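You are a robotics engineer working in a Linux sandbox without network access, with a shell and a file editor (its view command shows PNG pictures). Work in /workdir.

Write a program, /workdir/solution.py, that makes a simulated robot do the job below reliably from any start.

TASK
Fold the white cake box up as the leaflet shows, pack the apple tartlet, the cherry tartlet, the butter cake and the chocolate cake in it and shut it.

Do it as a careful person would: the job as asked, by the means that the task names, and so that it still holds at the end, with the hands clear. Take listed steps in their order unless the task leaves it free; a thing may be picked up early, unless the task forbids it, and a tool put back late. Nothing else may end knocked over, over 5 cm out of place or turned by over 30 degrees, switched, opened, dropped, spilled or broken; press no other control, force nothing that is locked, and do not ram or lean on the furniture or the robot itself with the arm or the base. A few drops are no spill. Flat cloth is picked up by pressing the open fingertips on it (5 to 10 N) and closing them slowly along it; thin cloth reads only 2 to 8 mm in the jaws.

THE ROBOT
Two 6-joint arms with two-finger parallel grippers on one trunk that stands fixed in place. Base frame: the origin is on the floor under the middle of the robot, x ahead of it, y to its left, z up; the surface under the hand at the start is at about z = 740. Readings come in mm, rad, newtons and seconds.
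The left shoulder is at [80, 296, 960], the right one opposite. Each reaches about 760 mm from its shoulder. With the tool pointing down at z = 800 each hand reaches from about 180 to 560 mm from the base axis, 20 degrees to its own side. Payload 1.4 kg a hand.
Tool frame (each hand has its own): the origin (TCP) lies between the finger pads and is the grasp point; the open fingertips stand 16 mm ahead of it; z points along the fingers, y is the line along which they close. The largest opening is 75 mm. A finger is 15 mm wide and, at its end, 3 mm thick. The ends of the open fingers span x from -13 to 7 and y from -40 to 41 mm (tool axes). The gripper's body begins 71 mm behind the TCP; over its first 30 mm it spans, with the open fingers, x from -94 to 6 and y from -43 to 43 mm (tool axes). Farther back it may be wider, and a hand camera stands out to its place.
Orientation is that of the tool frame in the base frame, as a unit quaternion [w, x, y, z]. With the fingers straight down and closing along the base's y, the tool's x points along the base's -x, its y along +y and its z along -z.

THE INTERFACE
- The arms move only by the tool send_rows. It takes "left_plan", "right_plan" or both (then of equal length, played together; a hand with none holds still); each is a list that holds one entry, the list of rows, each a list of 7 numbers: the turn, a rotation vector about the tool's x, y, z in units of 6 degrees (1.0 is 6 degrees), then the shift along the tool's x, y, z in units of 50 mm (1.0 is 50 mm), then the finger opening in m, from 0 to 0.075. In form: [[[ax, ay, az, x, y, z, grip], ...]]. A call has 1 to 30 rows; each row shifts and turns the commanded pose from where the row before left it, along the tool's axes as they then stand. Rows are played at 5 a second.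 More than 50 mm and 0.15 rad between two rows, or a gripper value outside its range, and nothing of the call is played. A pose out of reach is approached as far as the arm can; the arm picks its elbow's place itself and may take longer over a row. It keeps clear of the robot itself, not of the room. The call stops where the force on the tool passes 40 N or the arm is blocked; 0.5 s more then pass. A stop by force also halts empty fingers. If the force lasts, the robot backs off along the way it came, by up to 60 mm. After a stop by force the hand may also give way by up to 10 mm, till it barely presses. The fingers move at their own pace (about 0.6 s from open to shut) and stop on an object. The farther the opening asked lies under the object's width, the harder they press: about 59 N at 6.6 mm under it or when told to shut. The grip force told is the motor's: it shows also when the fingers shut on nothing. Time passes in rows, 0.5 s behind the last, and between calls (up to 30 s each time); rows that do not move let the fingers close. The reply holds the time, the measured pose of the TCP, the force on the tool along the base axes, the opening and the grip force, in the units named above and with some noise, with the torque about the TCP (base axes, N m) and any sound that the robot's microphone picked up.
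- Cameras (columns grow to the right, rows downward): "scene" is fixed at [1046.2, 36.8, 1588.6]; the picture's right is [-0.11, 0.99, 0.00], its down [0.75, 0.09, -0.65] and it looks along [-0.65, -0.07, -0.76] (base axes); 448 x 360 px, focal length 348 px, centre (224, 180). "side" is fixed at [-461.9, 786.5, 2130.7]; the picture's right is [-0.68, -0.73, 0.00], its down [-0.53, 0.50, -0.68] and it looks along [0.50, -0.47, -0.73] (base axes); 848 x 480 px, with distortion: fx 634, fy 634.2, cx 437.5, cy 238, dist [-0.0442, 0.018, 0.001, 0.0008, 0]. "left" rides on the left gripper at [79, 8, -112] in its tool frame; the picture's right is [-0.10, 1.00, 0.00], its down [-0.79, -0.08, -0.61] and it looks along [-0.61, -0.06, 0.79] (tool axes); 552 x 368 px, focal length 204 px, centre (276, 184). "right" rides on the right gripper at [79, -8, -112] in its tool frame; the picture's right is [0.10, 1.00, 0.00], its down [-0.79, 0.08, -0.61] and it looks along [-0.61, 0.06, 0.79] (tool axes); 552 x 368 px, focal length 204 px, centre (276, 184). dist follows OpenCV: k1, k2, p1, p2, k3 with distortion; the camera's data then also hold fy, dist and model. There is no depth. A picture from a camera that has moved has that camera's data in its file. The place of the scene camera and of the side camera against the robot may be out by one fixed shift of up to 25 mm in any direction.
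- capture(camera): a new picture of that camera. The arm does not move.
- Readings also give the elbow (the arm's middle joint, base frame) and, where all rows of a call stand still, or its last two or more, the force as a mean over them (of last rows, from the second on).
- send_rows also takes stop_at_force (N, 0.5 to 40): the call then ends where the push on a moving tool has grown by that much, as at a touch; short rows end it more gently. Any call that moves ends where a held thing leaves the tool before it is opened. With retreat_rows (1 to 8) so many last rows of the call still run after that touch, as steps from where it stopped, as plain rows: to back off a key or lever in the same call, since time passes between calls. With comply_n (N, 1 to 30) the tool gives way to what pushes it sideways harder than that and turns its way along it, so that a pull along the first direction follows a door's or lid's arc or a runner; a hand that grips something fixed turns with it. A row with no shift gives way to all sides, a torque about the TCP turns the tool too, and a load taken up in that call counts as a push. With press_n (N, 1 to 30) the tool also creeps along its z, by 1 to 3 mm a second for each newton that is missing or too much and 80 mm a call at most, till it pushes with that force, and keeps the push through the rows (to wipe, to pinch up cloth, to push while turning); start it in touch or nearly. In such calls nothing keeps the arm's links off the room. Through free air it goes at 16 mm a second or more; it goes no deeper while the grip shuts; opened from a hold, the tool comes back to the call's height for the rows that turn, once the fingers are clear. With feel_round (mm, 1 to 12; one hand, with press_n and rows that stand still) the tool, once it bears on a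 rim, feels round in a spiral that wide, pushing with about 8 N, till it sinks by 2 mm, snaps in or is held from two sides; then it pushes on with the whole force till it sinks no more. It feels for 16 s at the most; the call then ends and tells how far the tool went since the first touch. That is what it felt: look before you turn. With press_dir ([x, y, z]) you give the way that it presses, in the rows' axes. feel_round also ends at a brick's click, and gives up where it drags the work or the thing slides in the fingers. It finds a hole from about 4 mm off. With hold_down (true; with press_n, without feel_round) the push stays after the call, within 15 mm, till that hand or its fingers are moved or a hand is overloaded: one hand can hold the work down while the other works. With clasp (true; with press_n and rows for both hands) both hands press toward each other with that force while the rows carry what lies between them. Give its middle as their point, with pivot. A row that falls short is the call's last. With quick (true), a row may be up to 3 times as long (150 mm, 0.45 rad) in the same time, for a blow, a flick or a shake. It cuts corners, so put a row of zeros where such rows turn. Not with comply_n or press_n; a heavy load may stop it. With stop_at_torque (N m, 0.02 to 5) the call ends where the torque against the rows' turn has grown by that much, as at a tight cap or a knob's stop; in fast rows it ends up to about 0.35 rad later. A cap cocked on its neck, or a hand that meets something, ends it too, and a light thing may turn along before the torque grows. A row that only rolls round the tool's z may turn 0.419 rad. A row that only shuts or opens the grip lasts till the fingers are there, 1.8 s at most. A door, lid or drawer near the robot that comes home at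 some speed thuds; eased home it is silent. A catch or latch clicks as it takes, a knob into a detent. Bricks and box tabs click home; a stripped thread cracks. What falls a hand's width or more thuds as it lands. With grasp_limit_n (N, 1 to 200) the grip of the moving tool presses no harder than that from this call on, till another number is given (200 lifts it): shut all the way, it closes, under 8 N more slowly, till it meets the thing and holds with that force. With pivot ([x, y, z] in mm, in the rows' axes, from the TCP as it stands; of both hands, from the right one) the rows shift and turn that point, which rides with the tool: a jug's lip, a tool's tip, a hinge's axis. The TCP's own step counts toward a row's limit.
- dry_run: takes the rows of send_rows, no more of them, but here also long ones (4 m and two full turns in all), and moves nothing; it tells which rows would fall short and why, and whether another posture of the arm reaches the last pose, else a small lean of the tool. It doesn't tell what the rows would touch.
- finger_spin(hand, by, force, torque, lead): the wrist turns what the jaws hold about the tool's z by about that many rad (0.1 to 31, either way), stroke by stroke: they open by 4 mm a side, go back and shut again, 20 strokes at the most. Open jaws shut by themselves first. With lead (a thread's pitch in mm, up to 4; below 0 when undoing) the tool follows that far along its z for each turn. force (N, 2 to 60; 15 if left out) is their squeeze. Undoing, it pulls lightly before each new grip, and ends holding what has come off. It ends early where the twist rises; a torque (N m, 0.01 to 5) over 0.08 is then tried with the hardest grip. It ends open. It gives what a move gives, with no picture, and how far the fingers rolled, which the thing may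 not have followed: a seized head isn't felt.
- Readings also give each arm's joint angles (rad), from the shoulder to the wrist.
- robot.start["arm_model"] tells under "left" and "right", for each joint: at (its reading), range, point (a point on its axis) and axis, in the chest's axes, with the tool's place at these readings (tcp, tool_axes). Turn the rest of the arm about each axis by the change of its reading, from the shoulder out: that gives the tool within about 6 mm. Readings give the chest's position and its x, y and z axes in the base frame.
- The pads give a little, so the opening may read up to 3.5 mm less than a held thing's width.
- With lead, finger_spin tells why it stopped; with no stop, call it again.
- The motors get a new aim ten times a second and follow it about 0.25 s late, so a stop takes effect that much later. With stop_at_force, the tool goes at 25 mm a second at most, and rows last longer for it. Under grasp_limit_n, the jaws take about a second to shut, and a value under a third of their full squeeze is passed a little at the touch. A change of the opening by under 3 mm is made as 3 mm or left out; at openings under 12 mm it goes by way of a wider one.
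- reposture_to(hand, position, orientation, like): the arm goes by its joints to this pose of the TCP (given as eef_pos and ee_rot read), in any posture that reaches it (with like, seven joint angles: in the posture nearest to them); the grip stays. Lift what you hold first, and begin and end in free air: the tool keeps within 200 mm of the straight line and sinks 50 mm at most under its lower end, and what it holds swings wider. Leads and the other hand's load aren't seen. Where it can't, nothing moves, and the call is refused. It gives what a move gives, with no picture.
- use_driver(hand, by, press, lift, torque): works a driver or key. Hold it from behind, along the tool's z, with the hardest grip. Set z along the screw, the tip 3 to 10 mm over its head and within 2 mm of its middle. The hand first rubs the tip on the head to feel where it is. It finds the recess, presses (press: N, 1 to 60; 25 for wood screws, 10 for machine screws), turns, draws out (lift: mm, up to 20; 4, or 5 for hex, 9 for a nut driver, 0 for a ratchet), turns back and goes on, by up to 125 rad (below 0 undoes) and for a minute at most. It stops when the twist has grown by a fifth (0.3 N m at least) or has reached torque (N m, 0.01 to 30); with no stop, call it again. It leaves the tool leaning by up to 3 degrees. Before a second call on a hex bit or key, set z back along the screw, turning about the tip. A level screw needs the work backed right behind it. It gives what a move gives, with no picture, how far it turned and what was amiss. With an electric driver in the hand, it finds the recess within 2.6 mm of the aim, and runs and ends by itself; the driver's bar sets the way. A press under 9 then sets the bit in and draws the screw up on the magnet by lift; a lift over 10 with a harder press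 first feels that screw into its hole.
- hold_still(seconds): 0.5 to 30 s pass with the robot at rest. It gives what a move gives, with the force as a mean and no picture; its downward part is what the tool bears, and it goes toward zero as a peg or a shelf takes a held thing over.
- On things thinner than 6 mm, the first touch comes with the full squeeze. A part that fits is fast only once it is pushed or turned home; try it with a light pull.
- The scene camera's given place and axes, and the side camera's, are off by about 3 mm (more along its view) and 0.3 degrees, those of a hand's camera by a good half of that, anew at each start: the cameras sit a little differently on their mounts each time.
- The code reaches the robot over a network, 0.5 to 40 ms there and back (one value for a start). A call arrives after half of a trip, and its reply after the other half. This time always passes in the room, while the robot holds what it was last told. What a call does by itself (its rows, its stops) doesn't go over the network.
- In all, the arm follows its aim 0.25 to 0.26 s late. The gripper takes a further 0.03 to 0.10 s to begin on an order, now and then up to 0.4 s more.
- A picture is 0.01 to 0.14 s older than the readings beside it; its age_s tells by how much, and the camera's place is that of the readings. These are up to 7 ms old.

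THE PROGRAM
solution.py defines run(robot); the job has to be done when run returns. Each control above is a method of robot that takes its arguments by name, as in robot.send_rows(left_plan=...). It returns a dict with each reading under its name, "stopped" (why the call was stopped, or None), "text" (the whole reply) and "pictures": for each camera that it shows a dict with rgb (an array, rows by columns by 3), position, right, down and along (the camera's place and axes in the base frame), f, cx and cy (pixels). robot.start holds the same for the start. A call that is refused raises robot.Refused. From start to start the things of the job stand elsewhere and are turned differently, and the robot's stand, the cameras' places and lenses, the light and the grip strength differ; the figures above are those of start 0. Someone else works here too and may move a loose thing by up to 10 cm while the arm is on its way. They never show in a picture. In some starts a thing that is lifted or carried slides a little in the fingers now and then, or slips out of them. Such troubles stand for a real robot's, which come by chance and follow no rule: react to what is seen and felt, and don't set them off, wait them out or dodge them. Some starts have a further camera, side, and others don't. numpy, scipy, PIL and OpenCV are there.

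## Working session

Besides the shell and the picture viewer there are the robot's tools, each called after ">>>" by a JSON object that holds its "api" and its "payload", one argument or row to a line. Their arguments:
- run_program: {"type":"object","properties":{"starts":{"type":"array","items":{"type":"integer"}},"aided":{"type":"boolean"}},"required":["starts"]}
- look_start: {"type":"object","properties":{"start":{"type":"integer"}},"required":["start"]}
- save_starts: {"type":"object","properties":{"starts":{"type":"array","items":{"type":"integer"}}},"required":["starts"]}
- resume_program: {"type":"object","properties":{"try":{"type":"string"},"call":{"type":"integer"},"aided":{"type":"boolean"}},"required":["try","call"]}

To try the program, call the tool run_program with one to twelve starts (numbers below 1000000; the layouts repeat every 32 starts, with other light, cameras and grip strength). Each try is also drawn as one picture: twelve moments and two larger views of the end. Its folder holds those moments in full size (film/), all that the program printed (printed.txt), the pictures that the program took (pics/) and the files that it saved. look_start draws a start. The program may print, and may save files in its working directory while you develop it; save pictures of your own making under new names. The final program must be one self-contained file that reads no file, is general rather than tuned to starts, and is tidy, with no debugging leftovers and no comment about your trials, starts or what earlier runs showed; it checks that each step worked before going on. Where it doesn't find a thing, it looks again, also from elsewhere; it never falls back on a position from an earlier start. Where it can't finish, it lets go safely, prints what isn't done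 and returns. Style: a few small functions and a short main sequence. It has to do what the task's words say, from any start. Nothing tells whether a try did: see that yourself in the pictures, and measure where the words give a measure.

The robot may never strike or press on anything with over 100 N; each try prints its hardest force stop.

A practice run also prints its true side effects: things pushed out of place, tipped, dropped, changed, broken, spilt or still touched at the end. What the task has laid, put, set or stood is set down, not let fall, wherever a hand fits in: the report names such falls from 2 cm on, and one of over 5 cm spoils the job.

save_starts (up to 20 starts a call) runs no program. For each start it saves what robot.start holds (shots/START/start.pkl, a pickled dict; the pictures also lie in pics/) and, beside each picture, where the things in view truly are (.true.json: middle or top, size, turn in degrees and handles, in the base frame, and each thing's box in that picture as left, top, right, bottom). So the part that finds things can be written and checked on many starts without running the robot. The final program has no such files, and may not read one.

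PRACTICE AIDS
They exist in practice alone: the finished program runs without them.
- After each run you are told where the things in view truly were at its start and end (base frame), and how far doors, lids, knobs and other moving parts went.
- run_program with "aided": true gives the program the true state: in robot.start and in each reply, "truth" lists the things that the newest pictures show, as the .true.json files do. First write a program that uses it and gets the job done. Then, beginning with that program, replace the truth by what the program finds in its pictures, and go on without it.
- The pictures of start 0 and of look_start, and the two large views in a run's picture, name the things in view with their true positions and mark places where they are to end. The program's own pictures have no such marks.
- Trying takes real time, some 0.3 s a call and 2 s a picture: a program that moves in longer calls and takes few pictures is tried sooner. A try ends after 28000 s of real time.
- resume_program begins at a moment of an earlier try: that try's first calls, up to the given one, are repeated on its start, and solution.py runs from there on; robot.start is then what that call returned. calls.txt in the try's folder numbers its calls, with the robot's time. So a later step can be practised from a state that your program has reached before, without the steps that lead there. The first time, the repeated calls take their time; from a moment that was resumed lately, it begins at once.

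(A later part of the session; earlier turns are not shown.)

```bash
cd /workdir; cat src/h_fold.py
```

```text
# For sides and wings: the points of the edge to take, where to hold for prying and for bending, and places that suit.
FLAPS = {'side': ([(134, y) for y in (0, 30, -30, 55, -55)], [(103, y) for y in (0, -35, 35)],
                  list(itertools.product((-15, -40), (0, -45, 45))), [(400, 0, -90)]),
         'wing': ([(121.5, y) for y in (190, 176, 210)], [(99, 190), (99, 165)],
                  list(itertools.product((-15, -45), (135, 170, 205))), [(345, 0, -90)])}


CHILDREN = {side: [name for name in PANELS if PANELS[name][0] == side] for side in SIDES}


def rubbing(rig, panel, states, roll):
    """Ways for the inner face of one finger to take a point of a panel's edge along through the states."""
    hand, kind = panel.split()
    width, out = 45, np.cross(Z, PANELS[panel][2])
    frames = [panel_poses(np.eye(4), {**rig.angles, **angles})[panel] for angles in states]
    picks = np.unique(np.linspace(0, len(states) - 1, 2 + len(states) // 15).astype(int))
    scenes = {k: rig.scene([panel] if roll > 10 else PANELS, **states[k]) for k in picks}
    finger = unit(Z + np.tan(np.radians(roll)) * out)
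    along = np.array([F[:3, :3] @ out for F in frames])
    past = np.cross(finger, along) @ PANELS[panel][2]
    inward, pushes = -np.where(past[:, None] > 0, along, finger), 5 * np.cross(PANELS[panel][2], along) if roll > 10 else -7 * along
    for (cost, (x, y)), lean, flip in itertools.product(enumerate(FLAPS[kind][0]), (0, -15, 15, -30, 30, -42, 42), (1, -1)):
        R = facing(np.tan(np.radians(roll)) * Z - out, -Z, lean, flip)
        arc = np.array([apply(F, [SIGN[hand] * x, y, -SKIN]) for F in frames])
        first = min((arc[0, 2] - 5 * abs(R[2, 0])) / finger[2], 12)
        overlap = np.interp(np.maximum.accumulate(past), (0, 0.4), (first, 12 - 5 * abs(R[2, 0])))
        tips = arc + overlap[:, None] * inward
        foot, *path = (tool_at(tip, R, TIP - flip * width / 2 * Y) for tip in [[*(tips[0] + 13 * out)[:2], 5 * abs(R[2, 0])], *tips])
        stations = [(pose(14 * out + 30 * Z) @ path[0], 0, NO_PUSH), (foot, 0, -5 * Z)] + [(path[k], k, pushes[k]) for k in scenes]
        for arm in rig.arms * (rig.inland(apply(rig.box, tips[0] + 13 * out)) > 0):
            yield arm, abs(lean) / 4 + cost, [(rig.box @ T, width, scenes[k], rig.box[:3, :3] @ push) for T, k, push in stations], foot, path, out, along


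def engage(rig, option, force, down):
    """Feel for the table beside the panel's edge, and bring the fingertip against the edge. Returns its path, set to the table's height as felt."""
    arm, _, stations, foot, path, out, _ = option
    rig.travel(arm, *stations[0][:2])
    rig.look(arm)
    steer(rig, arm, [(pose(up * Z) @ foot, -press * Z) for up, press in ((18, 0), (9, 0), (4, 0), (1, 1), (0, 3), (0, 5), (0, 5))])
    felt = apply(arm.true(), TIP)[2] - apply(arm.true(arm.aim), TIP)[2]; log('   felt', felt)
    path = [pose(felt * Z) @ T for T in path]
    steer(rig, arm, [(pose(off * out) @ path[0], -inward * out - down * Z) for off, inward in (
        (12, 0), (11, 0), (7, 1), (3, 1.5), *((0, inward) for inward in np.linspace(1.5, force, 4)))]); peek(rig, 'edge', arm)
    return path


def pry(rig, panel):
    """Hold a panel down and tip the rest of the blank up by the opposite edge, so that the panel stays a little raised."""
    hand, kind = panel.split()
    s, other, (edge, spots, _, wishes) = SIGN[hand], f'{OPPOSITE[hand]} {kind}', FLAPS[kind]
    spots, raised, force = [(s * x, y) for x, y in spots], rig.angles.get(other, 0), 7 + 2 * (rig.tries % 2)
    if raised > 60:
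        return tip_up(rig, panel, 'roll', -s, [other], [(x - 16, y) for x, y in edge], spots, wishes)
    states = [{'roll': -s * by, panel: by} for by in np.r_[0:6:0.75, 6:43:2]]
    option = held_down(rig, 'pry up the ' + panel, lambda: rubbing(rig, other, states, 8), spots, 26, wishes, states, Y)
    arm, *_, out, along = option
    path = engage(rig, option, force, 3)
    steer(rig, arm, list(zip(path, 1.2 * np.cross(PANELS[panel][2], -along) - force * along))); peek(rig, 'top', arm)
    down = path[:12:-1]
    steer(rig, arm, [(T, -press * out) for T, press in zip(down, np.linspace(force - 1, 2, len(down)))]
          + [(pose(off * out + up * Z) @ path[12], NO_PUSH) for off, up in ((0, -2), (4, -2), (10, -2), (20, -2), (20, 10))])
    let_go(rig); peek(rig, 'pried', arm)
    rig.expect({panel: 5, other: raised} if raised else {panel: 5}, 5)
    inspect(rig, panel)


def bend(rig, panel):
    """Push a raised panel over with a fingertip, well past upright, and let its crease set there."""
    hand, kind = panel.split()
    (_, _, spots, wishes), now, top, force = FLAPS[kind], rig.angles[panel], 156, 4.3
    bends = np.r_[np.arange(now, 40, 2.5), np.arange(top, max(40, now), -4)[::-1]]
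    option = held_down(rig, 'bend the ' + panel, lambda: rubbing(rig, panel, [{panel: a} for a in bends], 25), [(SIGN[hand] * x, y) for x, y in spots], 26, wishes, crease=Y)
    arm, *_, out, along = option
    normal = np.cross(PANELS[panel][2], along)
    ways = normal * np.interp(bends, (65, 90), (1, 1.33))[:, None] - along * np.interp(bends, (9, 65), (1.5, 0))[:, None]
    taut = np.interp(bends, (now, 1 + abs(now) / KEEPS), (np.interp(now, (15, 40), (1, 0.2)), 1))
    path = engage(rig, option, np.interp(now, (10, 30, 50), (5.5, 2.5, 1)), np.interp(now, (8, 14), (2, 0)))
    cuts = np.unique(np.r_[0, np.searchsorted(bends, (60, 90, 115, 133)), len(bends)])
    for start, end in zip(cuts, cuts[1:]):
        # At the end a side's ears come up against the flat walls. That takes more force, but too much would bend them outward.
        jammed = kind == 'side' and end == len(bends)
        force = 6.4 if jammed else force
        for k in (start, end - 1, end - 1):
            steer(rig, arm, list(zip(path[k:end], force * (taut[:, None] * ways)[k:end])))
            lag = arm.lag(rig.box[:3, :3] @ normal[end - 1]); log('   at', bends[end - 1], 'force', force, 'lag', lag)
            force = max(force + 0.6 * lag, 4.3 if bends[end - 1] < 110 else 3.8)
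            if lag < 1.5 or jammed:
                break
    peek(rig, f'bent {force:.1f}', arm)
    rig.wait(6)
    rest = KEEPS * top
    back = np.flatnonzero(bends > rest - 8)[::-2]
    steer(rig, arm, [(path[k], force * ways[k] * max(0, bends[k] - rest) / (top - rest)) for k in back]
          + [(pose(off * out + up * Z) @ path[back[-1]], NO_PUSH) for off, up in ((6, 4), (12, 15), (15, 30), (15, 45))])
    let_go(rig); peek(rig, 'set', arm)
    rig.expect({panel: 85 if kind == 'side' else rest, **dict.fromkeys(CHILDREN.get(panel, ()), -6)}, 8)
    inspect(rig, panel, *CHILDREN.get(panel, ()))


def tuck(rig, ear):
    """Pinch an ear and twist it in, well past square, and let its crease set there."""
    side, s = PANELS[ear][0], SIGN[ear.split()[0]]
    upright = min(rig.angles[side], 90)
    spots = list(itertools.product((0, -60 * s), (-150, -100, -45, 0, 45, 100, 150, 200)))
    now, leans = {**rig.angles, side: min(rig.angles[side], 86)}, [a + b for a in (-90, 90) for b in (0, -10, 10, -20, 20, -30, 30)]
    ways = lambda: ((arm, cost + (156 - top) / 2, *rest) for top in (156, 151, 105)[:2 + (now[ear] < -5)] for ahead in (10, 30, 50)
                    for arm, cost, *rest in pinching(rig, ear, [(112, 102), (109, 115)], leans, sweep({**now, ear: now[ear] + ahead}, {ear: top})))
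    grasp = held_down(rig, 'fold the ' + ear, ways, spots, 14, [(390, 0, -105), (340, 0, -10)])
    arm, first, top = grasp[0], grasp[5][0][ear], grasp[5][-1][ear]
    pinch(rig, grasp)
    follow(rig, grasp, {ear: top}); peek(rig, 'bent', arm)
    rig.wait(6)
    follow(rig, grasp, {ear: max(KEEPS * top, first)})
    release(rig, arm, STRADDLE + max(0, first - KEEPS * top))
    let_go(rig); peek(rig, 'folded', arm)
    rig.expect({ear: KEEPS * top, side: upright}, 2)
    rig.look(arm, (2, 1))


def tip_up(rig, panel, tilt, sense, handles, grips, spots, wishes):
    """Hold a panel down at one of the spots and tip the box up by one of the upright handles, so that the panel stays raised."""
    tipped = lambda by: {tilt: sense * by, panel: by}
    states = sweep({**rig.angles, panel: 0}, tipped(46))
    ways = lambda: (way for handle in handles for way in pinching(rig, handle, grips, range(-50, 51, 10), states, states[0]))
    grasp = held_down(rig, 'tip the box onto the ' + panel, ways, spots, 20, wishes, states)
    arm = grasp[0]
    rig.expect({panel: 0}, 2)
    pinch(rig, grasp)
    follow(rig, grasp, tipped(46), push=3 * Z); peek(rig, 'tipped', arm)
    rig.wait(4)
    follow(rig, grasp, tipped(27), push=Z)
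    let_go(rig)
    follow(rig, grasp, {tilt: 0})
    release(rig, arm); peek(rig, 'down', arm)
    rig.expect({panel: 18}, 8)
    inspect(rig, panel)


def tip_forward(rig, front):
    tip_up(rig, front, 'pitch', 1, SIDES, [(110, y) for y in (20, 45, 58)], [(x, -108) for x in (0, -35, 35, -68, 68)], [(480, 0, -70), (420, 0, -50), (400, 0, -25)])


CHAIN = 'front', 'top', 'inner'


def rolling(state, x, R, flip):
    """The back of one finger behind the inner wall's edge, while the other opens to come down outside: pose, push, opening."""
    F, total = panel_poses(np.eye(4), state)['inner'], sum(state.values())
    roll, width = turn(X, np.interp(state['front'], (45, 90), (6, 0))), np.interp(total, (110, 145), (12, 48))
    finger = roll @ unit([0, 0.21, 1])
    inward = F[:3, 1] if np.cross(finger, F[:3, 1])[0] > 0 else -finger
    tip = apply(F, [x, -174.5 if x else -171.5, -SKIN]) + ((17 if x else 14) - 5 * abs(R[2, 0])) * inward
    force = np.interp(total, (45, 103, 115, 190, 195), (2.6, 2.2, 4.6, 5.4, 7))
    return tool_at(tip, roll @ R, TIP + flip * (width / 2 + 2) * Y), force * (F[:3, 2] + np.interp(total, (55, 85), (1, 0)) * F[:3, 1]), width


def straddling(state, x, R, flip):
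    """For a wall that has been rolled over before, one finger behind it and the other tilted up to come down on the inner wall: pose, push, opening."""
    tip, width, tilt = apply(panel_poses(np.eye(4), state)['front'], [x, -113, -SKIN]), state['width'], state['tilt']
    return tool_at(tip, turn(X, tilt) @ R, TIP - flip * width / 2 * Y), 4 * Y - np.interp(tilt, (0, 25), (8, 0)) * Z, width


def closing(rig):
    """Ways to take the front wall over the ears, and then to stand astride it on the floor."""
    now = {name: rig.angles.get(name, 0) for name in CHAIN}
    bent = lambda *least: {name: max(now[name], a) for name, a in zip(CHAIN, least)}
    if now['top'] + now['inner'] < 68:
        hand, states = rolling, sweep(now, bent(min(now['front'] + 18, 90), 7, 6), bent(90, 7, 6), bent(90, 90, 10), bent(90, 90, 25), step=3.5)
    else:
        hand, states = straddling, sweep({**now, 'tilt': 40, 'width': 75}, bent(90), {'width': 52}, {**bent(90, 90, 25), 'tilt': 0, 'width': 40}, step=3.5)
    scenes = {k: rig.scene(('floor', *CHAIN), **states[k]) for k in np.linspace(0, len(states) - 1, 7).astype(int)}
    for x, lean, flip in itertools.product((0, 45, -45), (0, -15, 15, -30, 30), (1, -1)):
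        R = facing(Y, -Z, lean, flip)
        rows = [(T, min(1, k / 5) * push, width) for k, state in enumerate(states) for T, push, width in [hand(state, x, R, flip)]]
        home = tool_at([x, -70.5, 3.5 + 5 * abs(R[2, 0])], R)
        stations = [(pose([0, -14, up]) @ rows[0][0], 0) for up in (42, 0)] + [(rows[k][0], k) for k in scenes] + [(home, len(rows) - 1)]
        for arm in rig.arms:
            yield arm, abs(lean) / 4, [(rig.box @ T, rows[k][2], scenes[k], rig.box[:3, :3] @ rows[k][1]) for T, k in stations], rows, home


def roll_over(rig):
    """Push the front wall up and the inner wall over the ears. Returns the arm, and its pose for standing astride them."""
    spots = list(itertools.product((-40, -20, 0, 20, 40), (20, 42)))
    arm, _, stations, rows, home = held_down(rig, 'roll the front wall over', lambda: closing(rig), spots, 17, [(400, -30, -35), (400, 0, -25)], crease=X)
    rig.travel(arm, *stations[0][:2])
    rig.look(arm); peek(rig, 'behind', arm)
    steer(rig, arm, [(pose([0, y, z]) @ rows[0][0], *rows[0][1:]) for y, z in ((-14, 27), (-14, 12), (-14, 0), (-10, 0), (-5, 0))] + rows); peek(rig, 'rolled', arm)
    rig.expect(dict(zip(CHAIN, (55, 50, 30))), 8)
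    return arm, home


def squeeze(rig, arm, home):
    """Slide one finger down the inner wall to the floor, and shut both fingers on the double wall."""
    height = lambda T: (inv(rig.box) @ T - home)[2, 3]
    top = height(arm.true(arm.aim))
    for force in (9, 14, 18):
        steer(rig, arm, [(pose([0, 13, up]) @ home, [0, 2, -force], 36) for up in (top, top, *np.linspace(top, 0, 12))] + [(pose(13 * Y) @ home, [0, 2, 6 - force], 36)]); peek(rig, 'down', arm)
        if height(arm.true()) < 40:
            steer(rig, arm, [(pose(max(w - 10, 0) / 2 * Y) @ home, [0, 2, -1], w) for w in (32, 28, 24, 20, 16, 12, 8, 4, 0, 0, 0)]); peek(rig, 'squeezed', arm)
        if 5 < arm.width < 11:
            let_go(rig)
            return rig.expect(dict.fromkeys(CHAIN, 90), 1)
        top = np.clip(height(arm.true()), 0, 35)
    raise Trouble('the inner wall does not go down')


def seat(rig, arm, home):
    """Grip the double wall lightly and push down, so that one finger drags the inner wall along, till both tabs have clicked."""
    force = min(24, arm.strength(arm.aim, -Z))
    for up in (8, 8, 12, 8, 12, 8):
        T = pose(up * Z) @ home
        if rig.clicks < 2:
            steer(rig, arm, [(T, NO_PUSH, 13)] * 3, grasp_limit_n=200)
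            steer(rig, arm, [(T, -part * force * Z, 0) for part in (0, 0, 0, 0, 0, 0, 0.2, 0.4, 0.6, 0.8, 0.9, 1, 1, 1, 0.7, 0.4, 0.2, 0, 0)], grasp_limit_n=12); peek(rig, 'seated', arm)
    steer(rig, arm, [(pose(up * Z) @ home, NO_PUSH, w) for up, w in ((8, 13), (8, 18), (10, 24), (25, 24), (40, 24), (55, 24), (68, 24))], grasp_limit_n=200); peek(rig, f'standing {rig.clicks}', arm)


def locking(rig):
    """Ways to set the shut fingertips crosswise on the front wall."""
    scene = rig.scene(DOUBLE)
    for arm, x, lean, flip in itertools.product(rig.arms, (0, 35, -35), range(-30, 31, 10), (1, -1)):
        T = tool_at([x, -68, 50], turn(Y, lean) @ facing(X, -Z, 0, flip))
        force = min(30, arm.strength(arm.joints(rig.box @ T), -Z))
        yield arm, abs(lean) / 3 + abs(x) / 10 + 30 - force, [(rig.box @ pose(up * Z) @ T, 0, scene) for up in (40, 0)], T, force


def lock(rig):
    """Press on top of the front wall, so that its tabs go right home."""
    arm, _, stations, T, force = arrange(rig, 'press the tabs home', lambda least: first(rig.ranked(locking(rig), least=least)), [(400, -30, -45)])
    rig.make_room(rig.other(arm))
    rig.travel(arm, *stations[0][:2])
    rig.look(arm)
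    steer(rig, arm, [(pose(up * Z) @ T, NO_PUSH) for up in (30, 20, 12, 6, 2)] + [(T, -part * force * Z) for part in (0.1, 0.25, 0.45, 0.65, 0.85, 1)]); peek(rig, 'pressed', arm)
    rig.wait(3)
    steer(rig, arm, [(pose(up * Z) @ T, -part * force * Z) for up, part in ((0, 0.6), (0, 0.3), (0, 0), (15, 0), (40, 0))]); peek(rig, f'locked {rig.clicks}', arm)
    rig.look(arm, (2, 1))


def close_front(rig, tabs):
    """Make the front wall double, with both its tabs clicked into their slots."""
    if rig.clicks < 2:
        arm, home = roll_over(rig)
        squeeze(rig, arm, home)
        seat(rig, arm, home)
        if rig.clicks < 2:
            survey(rig, CHAIN)
            if sum(rig.angles[name] for name in CHAIN) < 245:
                raise Trouble('the front wall has sprung open')
        else:
            rig.look(arm, (4, 2))
    rig.expect(dict.fromkeys(CHAIN, 90), 1)
    lock(rig)
    rig.angles[tabs] = rig.clicks


def braced(rig, holds, state):
    """The holds, checked also against where the other hand takes the box."""
    scene = rig.scene(DOUBLE, **state)
    return [(arm, cost, stations + [(*stations[2][:2], scene)], *rest) for arm, cost, stations, *rest in holds]


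def fold_flap(rig, flap):
    """One hand tips the box by its front wall so that the other can take the flap by one end, stand the lid up with it, and fold it.
    The wings give way to the fingers then."""
    tipped = {**rig.angles, 'pitch': 26}
    states = sweep(tipped, {'pitch': 0, 'back': 50}, {'back': 90}, {'back': 55}, {flap: 114, **dict.fromkeys(WINGS, 125)})
    ways = lambda: (way for s in (1, -1) for way in pinching(rig, flap, [(-s * 56, 285)], s * np.arange(40, 111, 10), states, tipped, 60))
    holds = lambda _: braced(rig, pinching(rig, 'front', [(x, 95, 3.5) for x in (0, 55, -55)], range(-45, 46, 15), sweep(rig.angles, tipped)), {'back': 90, 'lid': 10})
    grasp, hold = arrange(rig, 'fold the flap', lambda least: best_pair(rig, ways(), holds, least), [(390, 0, -75), (400, 0, -45), (400, 0, -15)], states)
    arm = grasp[0]
    rig.make_room(arm)
    pinch(rig, hold)
    follow(rig, hold, {'pitch': 28}, push=-1.5 * Z); peek(rig, 'tipped', hold[0])
    carried(rig, hold); log('   carried', rig.place, rig.angles['pitch'])
    pinch(rig, grasp, look=False)
    follow(rig, grasp, {'pitch': 0, 'back': 50}, {'back': 92}, push=2, helper=hold); peek(rig, 'upright', arm)
    rig.wait(6)
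    follow(rig, grasp, {'back': 55}, helper=hold)
    follow(rig, grasp, {flap: 114}, push=-1.2); peek(rig, 'bent', arm)
    rig.wait(4)
    follow(rig, grasp, {flap: 65})
    release(rig, arm); peek(rig, 'free', arm)
    carried(rig, hold)
    release(rig, hold[0])
    rig.expect({'back': 40}, 8)
    survey(rig, ['back', flap])
```

```bash
cd /workdir; cat src/f_find.py; cat src/j_shut.py
```

```text
def viewing(rig, arm, target, distance, yaw):
    """Ways to look at a point from that far, with the hand turned by about yaw from the way to its base."""
    sight, scene = turn(Y, -14) @ Z, rig.scene()
    for lean, more, extra in itertools.product(range(0, 51, 10), (0, -20, 20), (0, 50, 100)):
        R = arm.leaning(target, lean, yaw + more)
        yield arm, lean / 5 + abs(more) / 10 + extra / 20, [(tool_at(target, R, HAND[0, :3] + (distance + extra) * sight), 75, scene)]


def face(rig, arm, target, distance, yaw=0):
    """Turn a hand's camera on a point of the table, if there is a way."""
    best = rig.ranked(viewing(rig, arm, np.r_[target[:2], TABLE], distance, yaw), rig.body(rig.other(arm)))
    if best:
        rig.travel(arm, best[0][1][2][0][0], 75)
    return bool(best)


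def sight(rig, arm, loose, earlier):
    """A view of the whole box. If the box is not found, the hand looks from other places."""
    for shift, yaw in (((0, 0), 0), ((0, 0), 40), ((0, 160), -20), ((0, -160), 20), ((120, 0), -40)):
        view = face(rig, arm, rig.place[:2] + shift, 320, yaw) and rig.search(arm, loose, earlier)
        if view:
            return view
    raise Trouble('the box is not to be seen')


def inspect(rig, *loose):
    """Measure panels from where they stand out best against the table, till the first of them is known well."""
    middle, options, views = apply(rig.box, [0, np.mean([np.mean(PANELS[name][3], 0)[1] for name in loose]) / 2, 0]), [], []
    for arm, x, y in itertools.product(rig.arms, (-90, 0, 90), (-90, 0, 90)):
        eye = rig.eyes[arm]
        for _, (_, _, ((T, *_),)) in rig.ranked(viewing(rig, arm, middle + (x, y, 0), 220, 0), least=5)[:1]:
            options.append((eye.telling(rig.box, rig.angles, loose, T @ eye.mount), arm, T))
    for _ in range(3):
        _, arm, T = max(options, key=lambda option: option[0])
        log('  inspect', arm.name, max(o[0] for o in options))
        rig.make_room(rig.other(arm))
        rig.travel(arm, T, 75)
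        views += filter(None, [rig.search(arm, loose, views)])
        if views and rig.doubt[loose[0]] < 2.5:
            return
        options = [option for option in options if np.linalg.norm((option[2] - T)[:, 3]) > 110] or options
    raise Trouble(f'the {loose[0]} is not to be seen')


def chart(rig, views):
    """Map the table and what stands on it: that is wherever no view shows the table, but for the box. What is hidden now stays on the map."""
    cells = lambda points: (points[:, :2] - GRID[0, 0, :2]) / CELL
    free = sum(view.at(grown(grown(view.table, -1), 1)) for view in views) > 0.5
    free |= grown(draw(free.shape, [[cells(rings[0])] for rings in faces(rig.box, rig.angles)]), 2)
    outlines = lambda mask: [np.float32(CELL * ring[:, 0] + GRID[0, 0, :2]) for ring in cv2.findContours(np.uint8(mask), cv2.RETR_EXTERNAL, cv2.CHAIN_APPROX_SIMPLE)[0]]
    first = rig.table is None
    if first:
        rig.table = cv2.convexHull(max(outlines(grown(free, -4)), key=cv2.contourArea))[:, 0]
    taken = draw(free.shape, [[cells(rig.table)]]) & ~free
    warm = sum(view.at(view.warm) for view in views) > 0.5
    before, rig.low = rig.low, []
    for ring in outlines(grown(grown(taken, -4), 4)):
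        centre, size, yaw = cv2.minAreaRect(ring)
        if np.prod(size) < 5e4 and rig.inland(centre) > 30 and warm[draw(free.shape, [[cells(ring)]]) > 0].mean() > 0.2:
            rig.low.append(block(on_table(*centre, yaw), np.r_[size, 0] / -2 - (3, 3, 0), np.r_[size, 56] / 2 + (3, 3, 0)))
        elif first and np.prod(size) > 2e4:
            corners = cv2.approxPolyDP(ring, 12, True)[:, 0]
            walls = [block(on_table(*a, np.degrees(np.arctan2(*(b - a)[::-1]))), (0, -5, 0), (np.linalg.norm(b - a), 5, 300)) for a, b in zip(corners, np.roll(corners, -1, 0))]
            rig.tall += [wall for wall in walls if room(np.array([[350, y, TABLE, 0] for y in (-150, 0, 150)]), wall) < 450]
    hidden = np.c_[GRID[grown(taken, -2)], np.zeros(grown(taken, -2).sum())][:, None] + [0, 0, 14, 0]
    rig.low += [low for low in before if np.sum((room(hidden, low) < 0) & (room(hidden, rig.low) > 0)) * CELL ** 2 > 1.5 * low[0, 4] * low[1, 4]]


def survey(rig, loose=()):
    """Find the box and chart the table. The first time, more views also teach how the arms differ from their readings."""
    rig.clear()
    views, loose = [], () if rig.table is None else loose
    for arm in rig.arms:
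        views.append(sight(rig, arm, loose, views))
        beside = (470, -320 * SIGN[arm.name])
        for target, distance, yaw in [(rig.place, 220, 55), (rig.place, 220, -55)] * (rig.table is None) + [(beside, 340, 0)]:
            if face(rig, arm, target, distance, yaw):
                views.append(rig.snap(arm))
                rig.match(views[-1], rig.place, (0.5, 0.2), FAR if rig.table is None else NEAR)
        rig.park(arm)
        views.append(rig.snap(arm))
    chart(rig, views)
    rig.lost = False
    note_views(rig, views)


def spot_cakes(rig):
    """Look into the box and at the low things, if need be from more sides. Returns the cakes' tops: those on the left first, and there the lighter."""
    found, places = [], [np.r_[rig.place[:2], TABLE + 21]] + [np.r_[-b[:, 3] @ b[:, :2], TABLE + 26] for b in rig.low]
    elsewhere = [np.array([x, y, TABLE + 26]) for y in (330, -330) for x in (350, 550)]
    for yaw, more in ((0, []), (60, elsewhere), (-60, [])):
        for place in places + more:
            arm = rig.arms[int(place[1] > 0)]
            rig.make_room(rig.other(arm))
            if face(rig, arm, place, 250, yaw):
                found += rig.snap(arm).cakes(place); note_cake(rig, rig.last, place)
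        cakes = []
        for sure, green, top in sorted(found, key=lambda cake: -cake[0]):
            if sure > 0.43 and all(np.linalg.norm(top - other) > 42 for *_, other in cakes):
                cakes.append((top[1] < rig.place[1], -green, top))
        log('cakes seen', *[(round(float(f[0]), 2), f[2][:2].round()) for f in found])
        if len(cakes) >= 4:
            return [top for *_, top in sorted(cakes[:4], key=lambda cake: cake[:2])]
        places += [top for *_, top in cakes if cdist([top], places).min() > 70]
    raise Trouble('not all four cakes are to be seen')




LID = 'back', 'lid', 'flap', 'right wing', 'left wing', 'right back ear', 'left back ear'
BEAK = turn(X, 45) @ np.c_[Y, X, -Z]
CUP, POKE = 50, 27  # How far from their creases the lid and the flap are pushed.
AJAR, FED = {'back': 90, 'lid': 58}, ({'back': 86, 'lid': 66, 'flap': 104}, {'lid': 83})


def cupping(state, lean, flip, spare=0):
    """The open hand with one fingertip on the lid and, once that is well over, the other behind the back wall: pose, opening, lever."""
    F = panel_poses(np.eye(4), state)['lid']
    over, angle = np.interp(state['back'] + state['lid'], (95, 130), (0, 1)), np.radians(max(state['lid'], 55))
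    lever, span = 118 + over * (CUP - 118), (CUP * np.sin(angle) + 2, CUP * np.cos(angle) + 15)
    R = turn(X, -np.degrees(np.arctan2(span[1], span[0] + over * spare))) @ facing(Y, -Z, lean, flip)
    width = min(np.hypot(*span) + spare, 75)
    return tool_at(apply(F, [0, 120.7 + lever, -SKIN - 5 * abs(R[2, 0])]), R, TIP - flip * width / 2 * Y), width, lever


def shutting(rig, lids, flaps):
    """Ways to bring the lid over and down."""
    states = lids + flaps[::3]
    scenes = {k: rig.scene(LID, **states[k]) for k in np.linspace(0, len(states) - 1, 8).astype(int)}
    for arm, lean, flip in itertools.product(rig.arms, (0, -12, 12, -24, 24), (1, -1)):
        stations = [(*cupping(states[k], lean, flip, 28 * (k < len(lids)))[:2], scenes[k]) for k in scenes]
        stations = [(pose([0, 30, up]) @ stations[0][0], *stations[0][1:]) for up in (45, 0)] + stations
        yield arm, abs(lean) / 3, [(rig.box @ T, *rest) for T, *rest in stations], (lean, flip)


def poking(state, rest):
    """The shut fingers, set steeper than they rest, with their foremost corner against the flap."""
    F = panel_poses(np.eye(4), state)['flap']
    return tool_at(apply(F, [0, 259 + POKE, -SKIN]), rest[:3, :3] @ turn(Y, -20), [6, 0, 16])


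def tucking(rig, lids, flaps):
    """Ways for the shut fingers to lie on the front wall while the lid comes over, and then to push the flap in."""
    scenes = [rig.scene(DOUBLE, **state) for state in lids[::5]]
    for arm, swivel in itertools.product(rig.arms, (0, 10, -10, 20, -20)):
        T = tool_at([0, -70.5, 48], turn(Z, swivel) @ BEAK, [-10, 0, 10])
        stations = [(pose([0, -20, 40]) @ T, scenes[0])] + [(pose(6 * Z) @ T, scene) for scene in scenes]
        stations += [(pose([0, -20, 45]) @ poking(flaps[0], T), scenes[-1])]
        stations += [(poking(state, T), rig.scene(('lid', 'flap', *DOUBLE), **state)) for state in flaps[::5]]
        yield arm, abs(swivel) / 4, [(rig.box @ T, 0, scene) for T, scene in stations], T


def bring_over(rig, arm, style, lids):
    """Push the back wall up and the lid over, with as much force as the fingertip turns out to need, and set the other behind the wall."""
    start, more = cupping(lids[0], *style, 28)[0], 0
    steer(rig, arm, [(pose([0, y, z]) @ start, NO_PUSH, 75) for y, z in ((30, 30), (30, 15), (30, 0), (20, 0), (10, 0))])
    for part in [*np.array_split(lids, 4), lids[-1:]]:
        rows = []
        for state in part:
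            T, width, lever = cupping(state, *style, 28)
            normal = panel_poses(np.eye(4), state)['lid'][:3, 2]
            moment = 200 * min(1, 0.2 + (state['back'] + state['lid'] - lids[0]['back'] - lids[0]['lid']) / 40)
            rows.append((T, (moment / (lever + 47 * (state['back'] < 90)) + more) * normal, width))
        steer(rig, arm, rows)
        more = np.clip(more + 0.6 * arm.lag(rig.box[:3, :3] @ normal), -2, 3); log('   more', more)
    peek(rig, 'over', arm)
    steer(rig, arm, [(T, rows[-1][1], width) for T, width, _ in (cupping(state, *style, spare) for spare in (20, 13, 8, 4, 0, 0))])
    rig.angles = state; peek(rig, 'cupped', arm)


def rim_height(rig, arm):
    """Look how the lid stands, and tell how high its front edge is."""
    if not rig.search(arm, ['lid', 'flap'], []):
        raise Trouble('the lid is not to be seen')
    return apply(panel_poses(np.eye(4), rig.angles)['lid'], 259 * Y)[2]


def feed_in(rig, arm, style, helper, rest):
    """One hand pushes the flap in while the other lowers the lid; both learn the forces that keep them on their ways.
    Tells whether the flap has got behind the front wall."""
    square_to = lambda panel, state: panel_poses(np.eye(4), state)[panel][:3, 2]
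    rig.travel(helper, rig.box @ pose([0, -20, 45]) @ poking({**rig.angles, **AJAR}, rest))
    for _ in range(2):
        T, width, _ = cupping(AJAR, *style)
        rig.go(arm, rig.box @ T, width, rig.box[:3, :3] @ (2 * square_to('lid', AJAR)), step=4)
        rig.angles = {**rig.angles, **AJAR}
        rim_height(rig, helper)
    seen, B, heavier, more = rig.angles, rig.box[:3, :3], np.zeros(3), np.zeros(3)
    ahead, slack, states = np.clip(AJAR['lid'] - seen['lid'], -6, 6), arm.lag(B @ square_to('lid', seen)), sweep(seen, *FED, step=2)
    steer(rig, helper, [(pose([0, -by, 2.5 * by]) @ poking(seen, rest), NO_PUSH) for by in (14, 10, 7, 4, 2)]); peek(rig, f'touch {slack:.1f}', helper)

    def rows(state, fade=1, off=0):
        poke = 160 / POKE * (state['flap'] - seen['flap']) / (max(105, seen['flap'] / KEEPS) - seen['flap']) * square_to('flap', state) + more
        push = np.interp(state['flap'] + state['lid'], (160, 180), (2, 4)) * square_to('lid', state) + heavier
        T, width, _ = cupping({'back': 90, 'lid': state['back'] + state['lid'] - 90 + ahead}, *style)
        return ((rig.box @ T, width, B @ [0, min(push[1], -0.7 * fade * poke[1]), push[2]]),
                (rig.box @ pose([0, -off, 0]) @ poking(state, rest), 0, fade * B @ poke))

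    def play(steps):
        rig.together({hand: tuple(zip(*column)) for hand, column in zip((arm, helper), zip(*steps))})

    for n, part in enumerate(np.array_split(states, 12) + [states[-1:] * 2] * 4):
        play([rows(state) for state in part])
        rig.angles, down = part[-1], square_to('lid', part[-1]); peek(rig, f'flap {more} {heavier} {brief({k: part[-1][k] for k in LID[:3]}).replace("=", ":")}', helper)
        if low := n >= 11 and rim_height(rig, helper) < 79:
            break
        heavier += 0.5 * (arm.lag(B @ down) - slack) * down
        more += [0, *(0.5 * helper.lag(B @ way) for way in (Y, Z))] if n < 11 else [0, 0.7, -0.7]
    play([rows(states[-1], fade, off) for fade, off in ((0.6, 0), (0.3, 2), (0, 5), (0, 12), (0, 20), (0, 30))]); peek(rig, 'out', helper)
    rim_height(rig, helper)
    return low and (rig.angles['flap'] > 70 or rig.doubt['flap'] > 5)


def shut(rig, _):
    """Bring the lid over while the box is held by its front wall, feed the flap in and press the lid home."""
    lids = sweep({'lid': 0, **rig.angles}, {'back': 90, 'lid': max(8, rig.angles.get('lid', 0))}, AJAR, step=4)
    flaps = sweep(lids[-1], *FED, step=3)
    plan = lambda least: best_pair(rig, shutting(rig, lids, flaps), lambda _: tucking(rig, lids, flaps), least)
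    (arm, _, stations, style), (helper, _, posts, rest) = arrange(rig, 'shut the lid', plan, [(390, 0, 0), (460, 0, 0)])
    rig.make_room(arm)
    rig.travel(helper, *posts[0][:2])
    rig.look(helper)
    steer(rig, helper, [(pose(up * Z) @ rest, NO_PUSH) for up in (30, 20, 12, 6, 2)] + [(rest, -force * Z) for force in (2, 5, 8, 10)]); peek(rig, 'holding', helper)
    rig.travel(arm, *stations[0][:2])
    bring_over(rig, arm, style, lids)
    steer(rig, helper, [(rest, -5 * Z)] + [(pose([0, y, z]) @ rest, NO_PUSH) for y, z in ((0, 0), (0, 5), (-15, 8), (-30, 8), (-45, 8))])
    if not any(feed_in(rig, arm, style, helper, rest) for _ in range(3)):
        raise Trouble('the flap does not go in')
    T = pose([0, 16, 2]) @ rest
    rig.go(helper, rig.box @ pose([0, -45, 45]) @ T)
    steer(rig, helper, [(pose([0, y, z]) @ T, -force * Z) for y, z, force in (
        (-20, 45, 0), (0, 45, 0), (0, 35, 0), (0, 26, 1), (0, 18, 3), (0, 10, 4), (0, 4, 5), (0, 0, 7), (0, 0, 12))]); peek(rig, 'home', helper)
    rig.go(arm, backed(arm.true(arm.aim), 50), 75)
    rig.wait(8)
    steer(rig, helper, [(pose(z * Z) @ T, -force * Z) for z, force in ((0, 8), (0, 4), (0, 0), (5, 0), (15, 0), (30, 0), (50, 0))]); peek(rig, 'shut', helper)
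    rig.angles.update(back=88, lid=93, flap=86)
    survey(rig, LID[:3])
```

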